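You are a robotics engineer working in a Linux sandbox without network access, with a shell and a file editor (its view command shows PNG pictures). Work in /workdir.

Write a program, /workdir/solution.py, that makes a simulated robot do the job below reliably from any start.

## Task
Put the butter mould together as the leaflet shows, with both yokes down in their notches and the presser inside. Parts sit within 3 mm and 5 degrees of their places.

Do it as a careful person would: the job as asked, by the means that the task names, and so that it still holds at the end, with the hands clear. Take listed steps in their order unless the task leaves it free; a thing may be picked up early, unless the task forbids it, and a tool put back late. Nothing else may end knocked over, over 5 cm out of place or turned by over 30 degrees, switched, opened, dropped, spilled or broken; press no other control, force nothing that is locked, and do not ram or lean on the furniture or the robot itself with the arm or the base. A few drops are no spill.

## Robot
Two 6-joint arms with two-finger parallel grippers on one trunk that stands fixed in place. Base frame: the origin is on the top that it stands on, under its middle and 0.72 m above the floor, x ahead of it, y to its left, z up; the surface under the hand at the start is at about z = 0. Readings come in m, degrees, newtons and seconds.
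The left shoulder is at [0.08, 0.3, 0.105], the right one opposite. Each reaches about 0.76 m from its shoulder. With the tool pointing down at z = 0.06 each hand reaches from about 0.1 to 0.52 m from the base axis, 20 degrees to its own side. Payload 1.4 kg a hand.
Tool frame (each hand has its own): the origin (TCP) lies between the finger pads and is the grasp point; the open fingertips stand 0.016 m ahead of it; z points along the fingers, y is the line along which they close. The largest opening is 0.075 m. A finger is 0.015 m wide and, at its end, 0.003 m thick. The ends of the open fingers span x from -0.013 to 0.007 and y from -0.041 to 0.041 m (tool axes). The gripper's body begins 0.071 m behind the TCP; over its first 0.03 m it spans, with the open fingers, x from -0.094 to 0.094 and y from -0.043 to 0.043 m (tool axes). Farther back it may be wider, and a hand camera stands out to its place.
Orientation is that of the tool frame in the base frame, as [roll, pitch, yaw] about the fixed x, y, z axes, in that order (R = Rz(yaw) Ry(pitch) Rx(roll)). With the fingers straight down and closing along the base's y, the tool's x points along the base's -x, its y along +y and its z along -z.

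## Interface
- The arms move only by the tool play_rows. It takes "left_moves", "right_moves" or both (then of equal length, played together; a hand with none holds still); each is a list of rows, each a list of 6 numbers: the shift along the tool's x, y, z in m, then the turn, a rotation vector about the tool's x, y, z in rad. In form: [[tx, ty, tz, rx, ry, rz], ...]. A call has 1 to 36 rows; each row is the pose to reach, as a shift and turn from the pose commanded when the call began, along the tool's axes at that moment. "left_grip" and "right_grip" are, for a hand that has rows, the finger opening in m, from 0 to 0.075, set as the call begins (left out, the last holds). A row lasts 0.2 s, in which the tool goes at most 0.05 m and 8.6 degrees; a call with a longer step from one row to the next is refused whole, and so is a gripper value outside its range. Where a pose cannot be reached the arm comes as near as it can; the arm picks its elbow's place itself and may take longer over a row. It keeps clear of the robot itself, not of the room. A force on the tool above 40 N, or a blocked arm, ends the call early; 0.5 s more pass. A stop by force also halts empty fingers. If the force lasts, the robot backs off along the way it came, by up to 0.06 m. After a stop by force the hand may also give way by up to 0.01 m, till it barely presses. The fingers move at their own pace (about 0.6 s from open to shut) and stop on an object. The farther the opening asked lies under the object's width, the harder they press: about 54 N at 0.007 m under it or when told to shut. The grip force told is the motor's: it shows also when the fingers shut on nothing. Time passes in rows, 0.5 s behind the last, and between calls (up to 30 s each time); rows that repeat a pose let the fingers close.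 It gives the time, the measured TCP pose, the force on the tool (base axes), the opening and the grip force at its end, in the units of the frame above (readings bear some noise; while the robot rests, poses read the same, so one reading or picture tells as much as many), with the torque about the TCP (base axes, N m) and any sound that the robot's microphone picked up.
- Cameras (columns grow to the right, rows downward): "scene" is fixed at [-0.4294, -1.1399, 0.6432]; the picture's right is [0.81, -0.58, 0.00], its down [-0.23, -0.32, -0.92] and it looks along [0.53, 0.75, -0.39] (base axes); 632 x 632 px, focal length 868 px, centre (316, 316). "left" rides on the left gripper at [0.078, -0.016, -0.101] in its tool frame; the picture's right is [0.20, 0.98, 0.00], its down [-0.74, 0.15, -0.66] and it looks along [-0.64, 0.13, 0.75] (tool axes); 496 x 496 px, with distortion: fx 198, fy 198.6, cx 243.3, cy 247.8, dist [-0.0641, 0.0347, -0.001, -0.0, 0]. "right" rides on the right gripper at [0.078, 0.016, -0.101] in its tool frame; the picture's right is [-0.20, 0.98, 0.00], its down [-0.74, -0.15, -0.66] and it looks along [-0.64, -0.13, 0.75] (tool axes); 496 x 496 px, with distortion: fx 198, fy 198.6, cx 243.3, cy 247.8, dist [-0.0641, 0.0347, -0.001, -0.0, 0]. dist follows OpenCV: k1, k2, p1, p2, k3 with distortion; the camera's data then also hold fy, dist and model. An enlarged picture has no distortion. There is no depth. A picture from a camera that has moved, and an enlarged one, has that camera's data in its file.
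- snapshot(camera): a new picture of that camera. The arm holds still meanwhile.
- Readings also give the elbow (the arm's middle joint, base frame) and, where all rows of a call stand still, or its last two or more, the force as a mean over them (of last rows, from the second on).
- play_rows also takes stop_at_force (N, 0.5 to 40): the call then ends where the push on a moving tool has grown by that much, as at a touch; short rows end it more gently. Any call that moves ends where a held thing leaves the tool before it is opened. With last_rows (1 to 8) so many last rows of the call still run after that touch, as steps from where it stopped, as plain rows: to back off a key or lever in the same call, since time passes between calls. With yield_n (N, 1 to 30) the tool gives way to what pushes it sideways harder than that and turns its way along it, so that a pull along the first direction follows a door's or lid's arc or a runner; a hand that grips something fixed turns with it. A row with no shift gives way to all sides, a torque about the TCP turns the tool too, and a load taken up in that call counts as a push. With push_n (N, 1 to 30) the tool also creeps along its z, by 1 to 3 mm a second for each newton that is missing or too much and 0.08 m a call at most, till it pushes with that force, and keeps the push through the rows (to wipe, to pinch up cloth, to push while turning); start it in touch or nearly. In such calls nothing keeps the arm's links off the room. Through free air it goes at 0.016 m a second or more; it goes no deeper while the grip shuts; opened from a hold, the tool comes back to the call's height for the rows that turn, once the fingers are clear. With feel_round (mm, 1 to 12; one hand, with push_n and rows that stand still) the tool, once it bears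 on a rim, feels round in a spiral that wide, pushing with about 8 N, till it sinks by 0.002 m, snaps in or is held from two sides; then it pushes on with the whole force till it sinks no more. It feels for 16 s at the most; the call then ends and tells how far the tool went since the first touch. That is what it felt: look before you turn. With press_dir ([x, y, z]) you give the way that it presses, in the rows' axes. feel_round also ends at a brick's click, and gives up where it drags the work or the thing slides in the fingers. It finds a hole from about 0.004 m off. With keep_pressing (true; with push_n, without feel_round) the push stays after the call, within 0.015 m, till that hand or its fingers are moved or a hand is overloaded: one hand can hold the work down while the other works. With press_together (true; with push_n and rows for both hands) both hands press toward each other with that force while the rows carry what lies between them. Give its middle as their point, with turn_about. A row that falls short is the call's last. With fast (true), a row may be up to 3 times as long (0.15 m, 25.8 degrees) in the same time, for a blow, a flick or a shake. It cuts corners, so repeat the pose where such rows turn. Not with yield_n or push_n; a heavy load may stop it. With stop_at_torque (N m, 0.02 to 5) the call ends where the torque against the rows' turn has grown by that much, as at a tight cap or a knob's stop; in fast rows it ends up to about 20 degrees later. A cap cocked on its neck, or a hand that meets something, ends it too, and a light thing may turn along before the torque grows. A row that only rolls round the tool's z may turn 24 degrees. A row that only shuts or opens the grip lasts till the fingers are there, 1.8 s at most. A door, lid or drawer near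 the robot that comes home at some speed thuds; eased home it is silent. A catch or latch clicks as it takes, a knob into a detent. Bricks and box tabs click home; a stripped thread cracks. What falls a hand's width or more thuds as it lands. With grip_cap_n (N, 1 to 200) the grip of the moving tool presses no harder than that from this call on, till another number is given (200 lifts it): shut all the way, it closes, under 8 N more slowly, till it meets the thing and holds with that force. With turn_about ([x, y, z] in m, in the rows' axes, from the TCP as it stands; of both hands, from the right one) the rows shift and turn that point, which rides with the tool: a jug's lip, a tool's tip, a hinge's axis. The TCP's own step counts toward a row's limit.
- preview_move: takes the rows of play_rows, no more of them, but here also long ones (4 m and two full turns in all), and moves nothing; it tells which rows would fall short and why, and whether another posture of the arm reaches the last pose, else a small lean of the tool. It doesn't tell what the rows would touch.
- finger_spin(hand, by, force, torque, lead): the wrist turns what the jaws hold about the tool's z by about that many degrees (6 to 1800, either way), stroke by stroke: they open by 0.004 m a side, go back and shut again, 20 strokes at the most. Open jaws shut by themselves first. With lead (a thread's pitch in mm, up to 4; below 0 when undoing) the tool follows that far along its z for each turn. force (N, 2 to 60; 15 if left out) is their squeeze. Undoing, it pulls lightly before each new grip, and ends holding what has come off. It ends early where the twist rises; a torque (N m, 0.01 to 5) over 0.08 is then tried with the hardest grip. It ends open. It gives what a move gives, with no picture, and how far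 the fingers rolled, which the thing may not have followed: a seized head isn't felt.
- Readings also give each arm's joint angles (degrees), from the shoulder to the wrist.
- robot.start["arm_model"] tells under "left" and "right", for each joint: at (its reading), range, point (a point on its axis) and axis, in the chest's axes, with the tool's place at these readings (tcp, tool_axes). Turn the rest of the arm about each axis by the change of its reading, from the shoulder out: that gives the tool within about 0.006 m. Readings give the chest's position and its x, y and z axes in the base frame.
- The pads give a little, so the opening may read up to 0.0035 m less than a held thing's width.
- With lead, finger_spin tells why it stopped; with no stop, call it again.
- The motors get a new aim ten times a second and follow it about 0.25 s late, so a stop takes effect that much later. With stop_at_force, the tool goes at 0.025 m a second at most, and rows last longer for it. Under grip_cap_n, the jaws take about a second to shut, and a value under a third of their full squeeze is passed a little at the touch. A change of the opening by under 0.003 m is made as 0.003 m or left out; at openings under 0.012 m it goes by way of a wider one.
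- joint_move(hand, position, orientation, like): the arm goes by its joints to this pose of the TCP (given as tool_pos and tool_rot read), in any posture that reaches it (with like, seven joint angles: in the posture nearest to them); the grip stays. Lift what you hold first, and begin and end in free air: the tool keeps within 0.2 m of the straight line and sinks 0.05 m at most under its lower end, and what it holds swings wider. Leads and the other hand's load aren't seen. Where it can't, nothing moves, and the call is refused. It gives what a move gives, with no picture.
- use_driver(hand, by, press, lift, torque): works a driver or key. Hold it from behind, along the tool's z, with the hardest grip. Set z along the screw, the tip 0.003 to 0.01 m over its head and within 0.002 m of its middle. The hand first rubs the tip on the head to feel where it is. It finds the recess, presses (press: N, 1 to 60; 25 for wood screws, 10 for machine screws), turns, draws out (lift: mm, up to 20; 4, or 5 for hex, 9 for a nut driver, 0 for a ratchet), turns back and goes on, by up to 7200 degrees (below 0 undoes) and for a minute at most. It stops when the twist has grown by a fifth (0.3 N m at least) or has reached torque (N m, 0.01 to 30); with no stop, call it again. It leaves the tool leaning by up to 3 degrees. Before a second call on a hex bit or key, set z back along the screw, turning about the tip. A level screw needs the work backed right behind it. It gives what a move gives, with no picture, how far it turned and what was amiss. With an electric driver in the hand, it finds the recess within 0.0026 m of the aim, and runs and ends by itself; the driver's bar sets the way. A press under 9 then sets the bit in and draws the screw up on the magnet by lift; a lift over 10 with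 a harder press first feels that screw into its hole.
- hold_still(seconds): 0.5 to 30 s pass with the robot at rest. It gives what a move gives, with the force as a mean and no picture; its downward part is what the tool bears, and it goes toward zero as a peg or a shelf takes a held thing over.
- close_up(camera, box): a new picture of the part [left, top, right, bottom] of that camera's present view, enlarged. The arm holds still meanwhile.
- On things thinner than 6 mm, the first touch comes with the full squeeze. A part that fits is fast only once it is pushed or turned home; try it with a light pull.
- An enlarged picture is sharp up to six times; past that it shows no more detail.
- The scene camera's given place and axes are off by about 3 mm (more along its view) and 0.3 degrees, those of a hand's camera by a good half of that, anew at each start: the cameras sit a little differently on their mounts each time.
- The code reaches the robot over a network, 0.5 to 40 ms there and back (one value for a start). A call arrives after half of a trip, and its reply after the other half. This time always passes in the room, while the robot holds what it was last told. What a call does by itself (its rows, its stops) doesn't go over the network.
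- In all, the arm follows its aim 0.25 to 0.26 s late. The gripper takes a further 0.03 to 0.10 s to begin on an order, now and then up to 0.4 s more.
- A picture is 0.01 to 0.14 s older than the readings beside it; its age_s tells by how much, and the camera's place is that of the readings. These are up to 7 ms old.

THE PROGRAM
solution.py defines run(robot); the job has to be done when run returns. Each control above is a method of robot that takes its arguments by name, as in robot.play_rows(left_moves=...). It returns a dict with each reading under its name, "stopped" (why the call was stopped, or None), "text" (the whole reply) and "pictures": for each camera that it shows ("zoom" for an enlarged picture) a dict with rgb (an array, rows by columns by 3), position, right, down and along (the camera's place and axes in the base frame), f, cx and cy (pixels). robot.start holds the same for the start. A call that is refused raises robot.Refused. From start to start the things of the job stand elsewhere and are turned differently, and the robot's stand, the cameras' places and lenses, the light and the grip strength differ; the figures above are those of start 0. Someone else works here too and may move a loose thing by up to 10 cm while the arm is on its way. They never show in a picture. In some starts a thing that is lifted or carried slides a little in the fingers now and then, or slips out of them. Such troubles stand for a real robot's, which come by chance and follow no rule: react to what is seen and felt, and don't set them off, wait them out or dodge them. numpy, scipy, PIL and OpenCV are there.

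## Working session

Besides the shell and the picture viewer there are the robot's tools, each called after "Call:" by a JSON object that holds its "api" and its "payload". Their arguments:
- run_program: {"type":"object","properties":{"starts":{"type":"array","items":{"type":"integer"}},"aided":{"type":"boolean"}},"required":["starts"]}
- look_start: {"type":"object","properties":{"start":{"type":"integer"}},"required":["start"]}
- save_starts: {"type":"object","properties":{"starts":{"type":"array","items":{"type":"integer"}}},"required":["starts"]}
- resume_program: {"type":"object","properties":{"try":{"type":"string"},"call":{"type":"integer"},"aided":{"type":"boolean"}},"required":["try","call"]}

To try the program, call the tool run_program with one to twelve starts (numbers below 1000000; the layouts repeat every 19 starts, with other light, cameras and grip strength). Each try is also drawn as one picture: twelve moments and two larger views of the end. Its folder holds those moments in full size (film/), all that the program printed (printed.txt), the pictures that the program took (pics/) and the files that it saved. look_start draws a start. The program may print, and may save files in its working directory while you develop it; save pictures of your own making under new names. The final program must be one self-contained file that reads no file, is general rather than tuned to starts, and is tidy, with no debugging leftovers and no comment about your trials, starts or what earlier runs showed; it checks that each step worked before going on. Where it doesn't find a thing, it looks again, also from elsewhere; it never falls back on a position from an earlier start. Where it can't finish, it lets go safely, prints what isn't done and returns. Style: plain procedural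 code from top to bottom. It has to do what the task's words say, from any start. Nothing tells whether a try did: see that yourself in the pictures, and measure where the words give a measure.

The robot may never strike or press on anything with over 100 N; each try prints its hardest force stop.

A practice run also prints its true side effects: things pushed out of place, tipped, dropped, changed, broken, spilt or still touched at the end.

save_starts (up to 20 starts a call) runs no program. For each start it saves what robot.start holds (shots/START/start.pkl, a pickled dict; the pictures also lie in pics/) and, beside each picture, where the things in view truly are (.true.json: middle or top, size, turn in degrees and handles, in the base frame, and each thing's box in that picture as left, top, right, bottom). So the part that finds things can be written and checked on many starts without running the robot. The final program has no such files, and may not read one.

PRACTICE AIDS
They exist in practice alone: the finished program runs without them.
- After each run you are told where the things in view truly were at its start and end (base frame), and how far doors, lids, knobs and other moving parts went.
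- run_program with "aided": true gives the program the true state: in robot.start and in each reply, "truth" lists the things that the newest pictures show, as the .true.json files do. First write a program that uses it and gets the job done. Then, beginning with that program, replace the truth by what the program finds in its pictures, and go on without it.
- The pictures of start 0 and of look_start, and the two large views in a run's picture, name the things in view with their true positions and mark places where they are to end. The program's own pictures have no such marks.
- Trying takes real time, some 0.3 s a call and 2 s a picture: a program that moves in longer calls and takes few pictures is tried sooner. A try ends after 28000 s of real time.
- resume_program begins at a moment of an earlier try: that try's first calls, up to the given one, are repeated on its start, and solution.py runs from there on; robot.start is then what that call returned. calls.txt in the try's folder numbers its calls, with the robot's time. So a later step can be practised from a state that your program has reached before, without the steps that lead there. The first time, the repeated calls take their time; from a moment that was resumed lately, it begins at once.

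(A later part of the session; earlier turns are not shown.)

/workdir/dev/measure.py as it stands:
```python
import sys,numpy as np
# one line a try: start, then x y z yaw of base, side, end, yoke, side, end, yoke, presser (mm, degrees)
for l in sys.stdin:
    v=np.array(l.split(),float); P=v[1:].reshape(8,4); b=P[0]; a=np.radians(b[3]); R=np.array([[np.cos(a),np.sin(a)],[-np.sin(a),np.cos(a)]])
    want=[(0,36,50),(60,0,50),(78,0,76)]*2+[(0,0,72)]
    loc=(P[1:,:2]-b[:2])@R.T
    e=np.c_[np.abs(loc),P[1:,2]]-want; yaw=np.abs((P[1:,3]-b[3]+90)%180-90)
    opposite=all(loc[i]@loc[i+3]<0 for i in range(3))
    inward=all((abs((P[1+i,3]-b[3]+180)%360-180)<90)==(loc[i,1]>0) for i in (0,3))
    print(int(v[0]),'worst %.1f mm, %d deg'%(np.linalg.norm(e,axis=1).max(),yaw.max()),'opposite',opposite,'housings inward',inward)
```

View /workdir/runs/068_start8006/film.png

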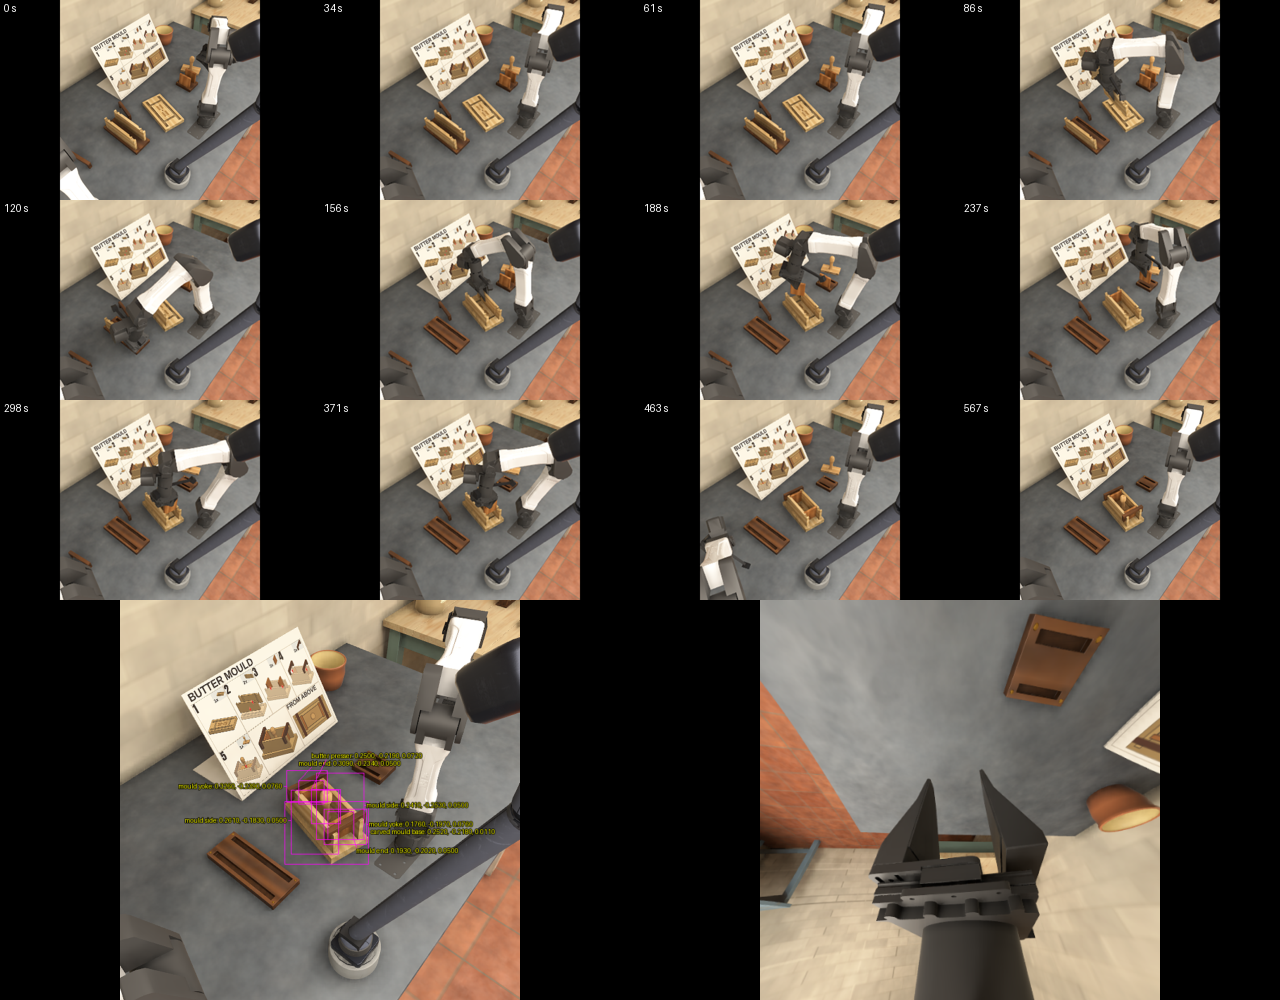

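Call:
{"api": "run_program", "payload": {"starts": [8013,8014,8015,8016,8017,8018,8019,8020,8021,8022,8023,8024]}}

```text
start 8013: the program ran to its end; ended at 481 s after 266 calls; force stops 0; side effects: none; picture: runs/069_start8013/film.png
truly, at the start (base frame, m): carved mould base middle [0.27, -0.248, 0.011], turned -62.0 degrees; mould side middle [0.295, 0.018, 0.046], turned 0.0 degrees; mould end middle [0.275, -0.434, 0.046], turned -90.0 degrees; mould yoke middle [0.464, -0.013, 0.019], turned 41.0 degrees; mould side middle [0.295, -0.038, 0.046], turned 0.0 degrees; mould end middle [0.275, -0.486, 0.046], turned -90.0 degrees; mould yoke middle [0.24, 0.162, 0.019], turned -2.0 degrees; butter presser middle [0.286, -0.626, 0.05], turned 40.0 degrees; leaflet middle [0.576, -0.383, 0.133], turned -90.0 degrees; cream crock middle [0.635, 0.25, 0.075], turned -90.0 degrees
truly, at the end (base frame, m): carved mould base middle [0.271, -0.248, 0.011], turned -64.0 degrees; mould side middle [0.239, -0.264, 0.05], turned 116.0 degrees; mould end middle [0.244, -0.194, 0.05], turned -64.0 degrees; mould yoke middle [0.236, -0.178, 0.076], turned -64.0 degrees; mould side middle [0.303, -0.232, 0.05], turned -64.0 degrees; mould end middle [0.298, -0.302, 0.05], turned -64.0 degrees; mould yoke middle [0.306, -0.318, 0.076], turned -64.0 degrees; butter presser middle [0.271, -0.249, 0.072], turned 116.0 degrees
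The mould is put together.

start 8014: the program ran to its end; ended at 510 s after 279 calls; force stops 0; side effects: none; picture: runs/069_start8014/film.png
truly, at the start (base frame, m): carved mould base middle [0.28, -0.092, 0.011], turned 18.0 degrees; mould side middle [0.295, 0.118, 0.046], turned 0.0 degrees; mould end middle [0.275, -0.334, 0.046], turned -90.0 degrees; mould yoke middle [0.358, 0.193, 0.019], turned -100.0 degrees; mould side middle [0.295, 0.062, 0.046], turned 0.0 degrees; mould end middle [0.275, -0.386, 0.046], turned -90.0 degrees; mould yoke middle [0.164, 0.209, 0.019], turned 3.0 degrees; butter presser middle [0.192, -0.525, 0.05], turned -127.0 degrees; leaflet middle [0.589, -0.188, 0.133], turned -97.0 degrees; cream crock middle [0.635, 0.35, 0.075], turned -90.0 degrees; butter crock middle [0.645, -0.61, 0.045], turned -90.0 degrees
truly, at the end (base frame, m): carved mould base middle [0.282, -0.091, 0.011], turned 17.0 degrees; mould side middle [0.292, -0.126, 0.05], turned -163.0 degrees; mould end middle [0.34, -0.074, 0.05], turned 17.0 degrees; mould yoke middle [0.207, -0.114, 0.076], turned -163.0 degrees; mould side middle [0.271, -0.057, 0.05], turned 17.0 degrees; mould end middle [0.225, -0.11, 0.05], turned 17.0 degrees; mould yoke middle [0.357, -0.068, 0.076], turned 17.0 degrees; butter presser middle [0.282, -0.091, 0.072], turned 17.0 degrees
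The mould is put together.

start 8015: the program ran to its end; ended at 518 s after 290 calls; force stops 0; side effects: none; picture: runs/069_start8015/film.png
truly, at the start (base frame, m): carved mould base middle [0.254, -0.126, 0.011], turned 70.0 degrees; mould side middle [0.345, 0.168, 0.046], turned 0.0 degrees; mould end middle [0.325, -0.284, 0.046], turned -90.0 degrees; mould yoke middle [0.287, 0.232, 0.019], turned 41.0 degrees; mould side middle [0.345, 0.112, 0.046], turned 0.0 degrees; mould end middle [0.325, -0.336, 0.046], turned -90.0 degrees; mould yoke middle [0.438, 0.356, 0.019], turned -101.0 degrees; butter presser middle [0.184, -0.429, 0.05], turned -102.0 degrees; leaflet middle [0.559, -0.221, 0.133], turned -72.0 degrees; cream crock middle [0.685, 0.4, 0.075], turned -90.0 degrees; butter crock middle [0.695, -0.56, 0.045], turned -90.0 degrees
truly, at the end (base frame, m): carved mould base middle [0.252, -0.128, 0.011], turned 69.0 degrees; mould side middle [0.218, -0.115, 0.05], turned 69.0 degrees; mould end middle [0.272, -0.071, 0.05], turned -111.0 degrees; mould yoke middle [0.224, -0.201, 0.076], turned -111.0 degrees; mould side middle [0.285, -0.14, 0.05], turned -111.0 degrees; mould end middle [0.23, -0.184, 0.05], turned -110.0 degrees; mould yoke middle [0.279, -0.055, 0.076], turned -111.0 degrees; butter presser middle [0.25, -0.128, 0.072], turned -111.0 degrees
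The mould is put together.

start 8016: the program ran to its end; ended at 540 s after 298 calls; force stops 0; side effects: none; picture: runs/069_start8016/film.png
truly, at the start (base frame, m): carved mould base middle [0.388, -0.18, 0.011], turned -90.0 degrees; mould side middle [0.345, 0.068, 0.046], turned 0.0 degrees; mould end middle [0.325, -0.384, 0.046], turned -90.0 degrees; mould yoke middle [0.141, 0.16, 0.019], turned 30.0 degrees; mould side middle [0.345, 0.012, 0.046], turned 0.0 degrees; mould end middle [0.325, -0.436, 0.046], turned -90.0 degrees; mould yoke middle [0.393, 0.306, 0.019], turned -176.0 degrees; butter presser middle [0.296, -0.609, 0.05], turned -2.0 degrees; leaflet middle [0.623, -0.203, 0.133], turned -86.0 degrees; cream crock middle [0.685, 0.3, 0.075], turned -90.0 degrees
truly, at the end (base frame, m): carved mould base middle [0.386, -0.182, 0.011], turned -91.0 degrees; mould side middle [0.422, -0.183, 0.05], turned -91.0 degrees; mould end middle [0.385, -0.242, 0.05], turned -91.0 degrees; mould yoke middle [0.385, -0.26, 0.076], turned -91.0 degrees; mould side middle [0.349, -0.182, 0.05], turned 89.0 degrees; mould end middle [0.386, -0.122, 0.05], turned -91.0 degrees; mould yoke middle [0.386, -0.104, 0.076], turned -91.0 degrees; butter presser middle [0.385, -0.182, 0.072], turned 89.0 degrees
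The mould is put together.

start 8017: the program ran to its end; ended at 645 s after 345 calls; force stops 0; side effects: none; picture: runs/069_start8017/film.png
truly, at the start (base frame, m): carved mould base middle [0.24, -0.111, 0.011], turned 148.0 degrees; mould side middle [0.345, 0.168, 0.046], turned 0.0 degrees; mould end middle [0.325, -0.284, 0.046], turned -90.0 degrees; mould yoke middle [0.438, -0.097, 0.019], turned -175.0 degrees; mould side middle [0.345, 0.112, 0.046], turned 0.0 degrees; mould end middle [0.325, -0.336, 0.046], turned -90.0 degrees; mould yoke middle [0.277, 0.319, 0.019], turned -28.0 degrees; butter presser middle [0.197, -0.433, 0.05], turned 39.0 degrees; leaflet middle [0.625, -0.122, 0.133], turned -75.0 degrees; cream crock middle [0.685, 0.4, 0.075], turned -90.0 degrees; butter crock middle [0.695, -0.56, 0.045], turned -90.0 degrees
truly, at the end (base frame, m): carved mould base middle [0.234, -0.109, 0.011], turned 145.0 degrees; mould side middle [0.212, -0.139, 0.05], turned 145.0 degrees; mould end middle [0.184, -0.075, 0.05], turned -35.0 degrees; mould yoke middle [0.169, -0.065, 0.076], turned 145.0 degrees; mould side middle [0.254, -0.08, 0.05], turned -35.0 degrees; mould end middle [0.283, -0.144, 0.05], turned -35.0 degrees; mould yoke middle [0.297, -0.154, 0.076], turned 145.0 degrees; butter presser middle [0.232, -0.11, 0.072], turned 145.0 degrees
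Setback: end 1 has not found both housings
The mould is put together.

start 8018: the program ran to its end; ended at 603 s after 326 calls; force stops 0; side effects: none; picture: runs/069_start8018/film.png
truly, at the start (base frame, m): carved mould base middle [0.352, -0.102, 0.011], turned 51.0 degrees; mould side middle [0.295, 0.118, 0.046], turned 0.0 degrees; mould end middle [0.275, -0.334, 0.046], turned -90.0 degrees; mould yoke middle [0.455, 0.16, 0.019], turned -36.0 degrees; mould side middle [0.295, 0.062, 0.046], turned 0.0 degrees; mould end middle [0.275, -0.386, 0.046], turned -90.0 degrees; mould yoke middle [0.257, 0.264, 0.019], turned 98.0 degrees; butter presser middle [0.248, -0.505, 0.05], turned 112.0 degrees; leaflet middle [0.608, -0.203, 0.133], turned -96.0 degrees; cream crock middle [0.635, 0.35, 0.075], turned -90.0 degrees; butter crock middle [0.645, -0.61, 0.045], turned -90.0 degrees
truly, at the end (base frame, m): carved mould base middle [0.35, -0.1, 0.011], turned 51.0 degrees; mould side middle [0.378, -0.123, 0.05], turned -129.0 degrees; mould end middle [0.388, -0.053, 0.05], turned -130.0 degrees; mould yoke middle [0.4, -0.04, 0.076], turned -130.0 degrees; mould side middle [0.323, -0.077, 0.05], turned 51.0 degrees; mould end middle [0.312, -0.146, 0.05], turned -130.0 degrees; mould yoke middle [0.301, -0.16, 0.076], turned 50.0 degrees; butter presser middle [0.35, -0.101, 0.072], turned 50.0 degrees
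Setback: presser did not go home
Setback: base is not seen where it should be
The mould is put together.

start 8019: the program ran to its end; ended at 509 s after 279 calls; force stops 0; side effects: none; picture: runs/069_start8019/film.png
truly, at the start (base frame, m): carved mould base middle [0.379, 0.052, 0.011], turned -180.0 degrees; mould side middle [0.345, 0.268, 0.046], turned 0.0 degrees; mould end middle [0.325, -0.184, 0.046], turned -90.0 degrees; mould yoke middle [0.325, 0.373, 0.019], turned -76.0 degrees; mould side middle [0.345, 0.212, 0.046], turned 0.0 degrees; mould end middle [0.325, -0.236, 0.046], turned -90.0 degrees; mould yoke middle [0.148, 0.054, 0.019], turned 87.0 degrees; butter presser middle [0.412, -0.105, 0.05], turned 25.0 degrees; butter crock middle [0.695, -0.46, 0.045], turned -90.0 degrees; leaflet middle [0.669, 0.058, 0.133], turned -88.0 degrees; cream crock middle [0.685, 0.5, 0.075], turned -90.0 degrees
truly, at the end (base frame, m): carved mould base middle [0.379, 0.05, 0.011], turned 179.0 degrees; mould side middle [0.379, 0.086, 0.05], turned -1.0 degrees; mould end middle [0.439, 0.048, 0.05], turned -1.0 degrees; mould yoke middle [0.301, 0.05, 0.076], turned 179.0 degrees; mould side middle [0.379, 0.013, 0.05], turned 179.0 degrees; mould end middle [0.319, 0.05, 0.05], turned -1.0 degrees; mould yoke middle [0.457, 0.048, 0.076], turned 179.0 degrees; butter presser middle [0.378, 0.048, 0.072], turned -1.0 degrees
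Setback: end 2 is not seen where it should be
The mould is put together.

start 8020: the program ran to its end; ended at 540 s after 294 calls; force stops 0; side effects: none; picture: runs/069_start8020/film.png
truly, at the start (base frame, m): carved mould base middle [0.299, -0.201, 0.011], turned -135.0 degrees; mould side middle [0.345, 0.118, 0.046], turned 0.0 degrees; mould end middle [0.325, -0.334, 0.046], turned -90.0 degrees; mould yoke middle [0.168, 0.181, 0.019], turned 124.0 degrees; mould side middle [0.345, 0.062, 0.046], turned 0.0 degrees; mould end middle [0.325, -0.386, 0.046], turned -90.0 degrees; mould yoke middle [0.349, -0.02, 0.019], turned -122.0 degrees; butter presser middle [0.303, -0.484, 0.05], turned -167.0 degrees; leaflet middle [0.58, -0.271, 0.133], turned -84.0 degrees; cream crock middle [0.685, 0.35, 0.075], turned -90.0 degrees; butter crock middle [0.695, -0.61, 0.045], turned -90.0 degrees
truly, at the end (base frame, m): carved mould base middle [0.303, -0.202, 0.011], turned -136.0 degrees; mould side middle [0.328, -0.228, 0.05], turned -136.0 degrees; mould end middle [0.346, -0.16, 0.05], turned -136.0 degrees; mould yoke middle [0.247, -0.256, 0.076], turned -136.0 degrees; mould side middle [0.277, -0.176, 0.05], turned 44.0 degrees; mould end middle [0.259, -0.243, 0.05], turned -136.0 degrees; mould yoke middle [0.358, -0.147, 0.076], turned -136.0 degrees; butter presser middle [0.302, -0.203, 0.072], turned -135.0 degrees
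The mould is put together.

start 8021: the program ran to its end; ended at 539 s after 286 calls; force stops 0; side effects: none; picture: runs/069_start8021/film.png
truly, at the start (base frame, m): carved mould base middle [0.278, -0.187, 0.011], turned -140.0 degrees; mould side middle [0.345, 0.018, 0.046], turned 0.0 degrees; mould end middle [0.325, -0.434, 0.046], turned -90.0 degrees; mould yoke middle [0.314, 0.086, 0.019], turned -107.0 degrees; mould side middle [0.345, -0.038, 0.046], turned 0.0 degrees; mould end middle [0.325, -0.486, 0.046], turned -90.0 degrees; mould yoke middle [0.486, 0.122, 0.019], turned -144.0 degrees; butter presser middle [0.53, -0.467, 0.05], turned 65.0 degrees; cream crock middle [0.685, 0.25, 0.075], turned -90.0 degrees
truly, at the end (base frame, m): carved mould base middle [0.278, -0.186, 0.011], turned -141.0 degrees; mould side middle [0.3, -0.215, 0.05], turned -141.0 degrees; mould end middle [0.324, -0.149, 0.05], turned -141.0 degrees; mould yoke middle [0.338, -0.137, 0.076], turned -141.0 degrees; mould side middle [0.255, -0.158, 0.05], turned 39.0 degrees; mould end middle [0.231, -0.224, 0.05], turned -141.0 degrees; mould yoke middle [0.217, -0.235, 0.076], turned 39.0 degrees; butter presser middle [0.276, -0.187, 0.072], turned 39.0 degrees
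The mould is put together.

start 8022: the program ran to its end; ended at 477 s after 266 calls; force stops 0; side effects: none; picture: runs/069_start8022/film.png
truly, at the start (base frame, m): carved mould base middle [0.34, -0.151, 0.011], turned -122.0 degrees; mould side middle [0.295, 0.068, 0.046], turned 0.0 degrees; mould end middle [0.275, -0.384, 0.046], turned -90.0 degrees; mould yoke middle [0.274, 0.156, 0.019], turned 98.0 degrees; mould side middle [0.295, 0.012, 0.046], turned 0.0 degrees; mould end middle [0.275, -0.436, 0.046], turned -90.0 degrees; mould yoke middle [0.265, 0.275, 0.019], turned 53.0 degrees; butter presser middle [0.431, -0.403, 0.05], turned 112.0 degrees; leaflet middle [0.62, -0.19, 0.133], turned -94.0 degrees; cream crock middle [0.635, 0.3, 0.075], turned -90.0 degrees; butter crock middle [0.645, -0.66, 0.045], turned -90.0 degrees
truly, at the end (base frame, m): carved mould base middle [0.34, -0.149, 0.011], turned -123.0 degrees; mould side middle [0.37, -0.168, 0.05], turned -123.0 degrees; mould end middle [0.307, -0.199, 0.05], turned -123.0 degrees; mould yoke middle [0.382, -0.083, 0.076], turned 57.0 degrees; mould side middle [0.31, -0.129, 0.05], turned 57.0 degrees; mould end middle [0.373, -0.098, 0.05], turned -123.0 degrees; mould yoke middle [0.298, -0.214, 0.076], turned -123.0 degrees; butter presser middle [0.339, -0.15, 0.072], turned 57.0 degrees
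The mould is put together.

start 8023: the program ran to its end; ended at 494 s after 270 calls; force stops 0; side effects: none; picture: runs/069_start8023/film.png
truly, at the start (base frame, m): carved mould base middle [0.236, 0.029, 0.011], turned 15.0 degrees; mould side middle [0.345, 0.268, 0.046], turned 0.0 degrees; mould end middle [0.325, -0.184, 0.046], turned -90.0 degrees; mould yoke middle [0.213, 0.345, 0.019], turned 89.0 degrees; mould side middle [0.345, 0.212, 0.046], turned 0.0 degrees; mould end middle [0.325, -0.236, 0.046], turned -90.0 degrees; mould yoke middle [0.444, -0.033, 0.019], turned -179.0 degrees; butter presser middle [0.237, -0.408, 0.05], turned 47.0 degrees; leaflet middle [0.615, 0.016, 0.133], turned -97.0 degrees; butter crock middle [0.695, -0.46, 0.045], turned -90.0 degrees; cream crock middle [0.685, 0.5, 0.075], turned -90.0 degrees
truly, at the end (base frame, m): carved mould base middle [0.236, 0.034, 0.011], turned 15.0 degrees; mould side middle [0.245, -0.002, 0.05], turned -165.0 degrees; mould end middle [0.294, 0.049, 0.05], turned 15.0 degrees; mould yoke middle [0.311, 0.054, 0.076], turned -165.0 degrees; mould side middle [0.226, 0.068, 0.05], turned 15.0 degrees; mould end middle [0.178, 0.018, 0.05], turned 15.0 degrees; mould yoke middle [0.161, 0.013, 0.076], turned -165.0 degrees; butter presser middle [0.235, 0.032, 0.072], turned -165.0 degrees
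The mould is put together.

start 8024: the program ran to its end; ended at 549 s after 315 calls; force stops 0; side effects: none; picture: runs/069_start8024/film.png
truly, at the start (base frame, m): carved mould base middle [0.396, -0.184, 0.011], turned -129.0 degrees; mould side middle [0.345, 0.068, 0.046], turned 0.0 degrees; mould end middle [0.325, -0.384, 0.046], turned -90.0 degrees; mould yoke middle [0.47, 0.238, 0.019], turned 111.0 degrees; mould side middle [0.345, 0.012, 0.046], turned 0.0 degrees; mould end middle [0.325, -0.436, 0.046], turned -90.0 degrees; mould yoke middle [0.346, 0.124, 0.019], turned 95.0 degrees; butter presser middle [0.349, -0.586, 0.05], turned 72.0 degrees; leaflet middle [0.648, -0.266, 0.133], turned -85.0 degrees; cream crock middle [0.685, 0.3, 0.075], turned -90.0 degrees
truly, at the end (base frame, m): carved mould base middle [0.393, -0.184, 0.011], turned -129.0 degrees; mould side middle [0.421, -0.207, 0.05], turned -129.0 degrees; mould end middle [0.355, -0.23, 0.05], turned -129.0 degrees; mould yoke middle [0.344, -0.244, 0.076], turned -129.0 degrees; mould side middle [0.365, -0.161, 0.05], turned 51.0 degrees; mould end middle [0.431, -0.137, 0.05], turned -129.0 degrees; mould yoke middle [0.442, -0.124, 0.076], turned 51.0 degrees; butter presser middle [0.393, -0.185, 0.072], turned 52.0 degrees
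The mould is put together.
```

```bash
cd /workdir && python dev/measure.py <<'EOF'
8013 271 -248 11 -64 239 -264 50 116 244 -194 50 -64 236 -178 76 -64 303 -232 50 -64 298 -302 50 -64 306 -318 76 -64 271 -249 72 116
8014 282 -91 11 17 292 -126 50 -163 340 -74 50 17 207 -114 76 -163 271 -57 50 17 225 -110 50 17 357 -68 76 17 282 -91 72 17
8015 252 -128 11 69 218 -115 50 69 272 -71 50 -111 224 -201 76 -111 285 -140 50 -111 230 -184 50 -110 279 -55 76 -111 250 -128 72 -111
8016 386 -182 11 -91 422 -183 50 -91 385 -242 50 -91 385 -260 76 -91 349 -182 50 89 386 -122 50 -91 386 -104 76 -91 385 -182 72 89
8017 234 -109 11 145 212 -139 50 145 184 -75 50 -35 169 -65 76 145 254 -80 50 -35 283 -144 50 -35 297 -154 76 145 232 -110 72 145
8018 350 -100 11 51 378 -123 50 -129 388 -53 50 -130 400 -40 76 -130 323 -77 50 51 312 -146 50 -130 301 -160 76 50 350 -101 72 50
8019 379 50 11 179 379 86 50 -1 439 48 50 -1 301 50 76 179 379 13 50 179 319 50 50 -1 457 48 76 179 378 48 72 -1
8020 303 -202 11 -136 328 -228 50 -136 346 -160 50 -136 247 -256 76 -136 277 -176 50 44 259 -243 50 -136 358 -147 76 -136 302 -203 72 -135
8021 278 -186 11 -141 300 -215 50 -141 324 -149 50 -141 338 -137 76 -141 255 -158 50 39 231 -224 50 -141 217 -235 76 39 276 -187 72 39
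8022 340 -149 11 -123 370 -168 50 -123 307 -199 50 -123 382 -83 76 57 310 -129 50 57 373 -98 50 -123 298 -214 76 -123 339 -150 72 57
8023 236 34 11 15 245 -2 50 -165 294 49 50 15 311 54 76 -165 226 68 50 15 178 18 50 15 161 13 76 -165 235 32 72 -165
8024 393 -184 11 -129 421 -207 50 -129 355 -230 50 -129 344 -244 76 -129 365 -161 50 51 431 -137 50 -129 442 -124 76 51 393 -185 72 52
EOF
cmp solution.py dev/solution_068.py && cmp solution.py runs/069_start8024/solution.py && echo same file; grep -H Setback runs/06[89]_*/printed.txt
```

```text
8013 worst 1.0 mm, 0 deg opposite True housings inward True
8014 worst 1.5 mm, 0 deg opposite True housings inward True
8015 worst 2.0 mm, 1 deg opposite True housings inward True
8016 worst 1.4 mm, 0 deg opposite True housings inward True
8017 worst 2.2 mm, 0 deg opposite True housings inward True
8018 worst 1.1 mm, 1 deg opposite True housings inward True
8019 worst 2.2 mm, 0 deg opposite True housings inward True
8020 worst 1.4 mm, 1 deg opposite True housings inward True
8021 worst 2.2 mm, 0 deg opposite True housings inward True
8022 worst 1.4 mm, 0 deg opposite True housings inward True
8023 worst 2.2 mm, 0 deg opposite True housings inward True
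8024 worst 1.0 mm, 1 deg opposite True housings inward True
same file
runs/068_start8004/printed.txt:Setback: presser has been moved
runs/068_start8006/printed.txt:Setback: end 1 did not go home
runs/068_start8006/printed.txt:Setback: end 1 did not go home
runs/069_start8017/printed.txt:Setback: end 1 has not found both housings
runs/069_start8018/printed.txt:Setback: presser did not go home
runs/069_start8018/printed.txt:Setback: base is not seen where it should be
runs/069_start8019/printed.txt:Setback: end 2 is not seen where it should be
```

View /workdir/runs/069_start8018/film.png

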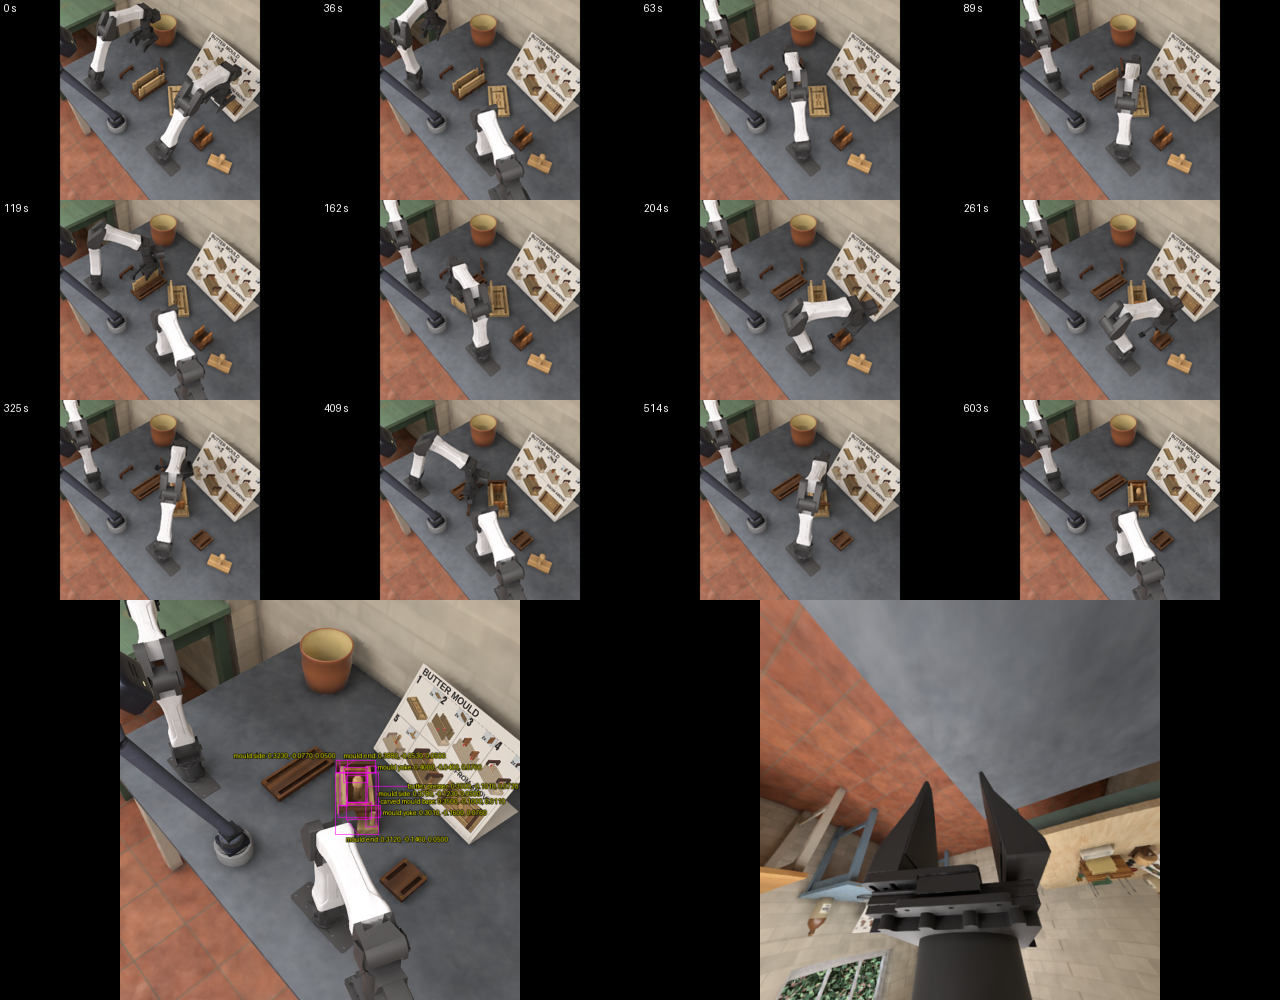

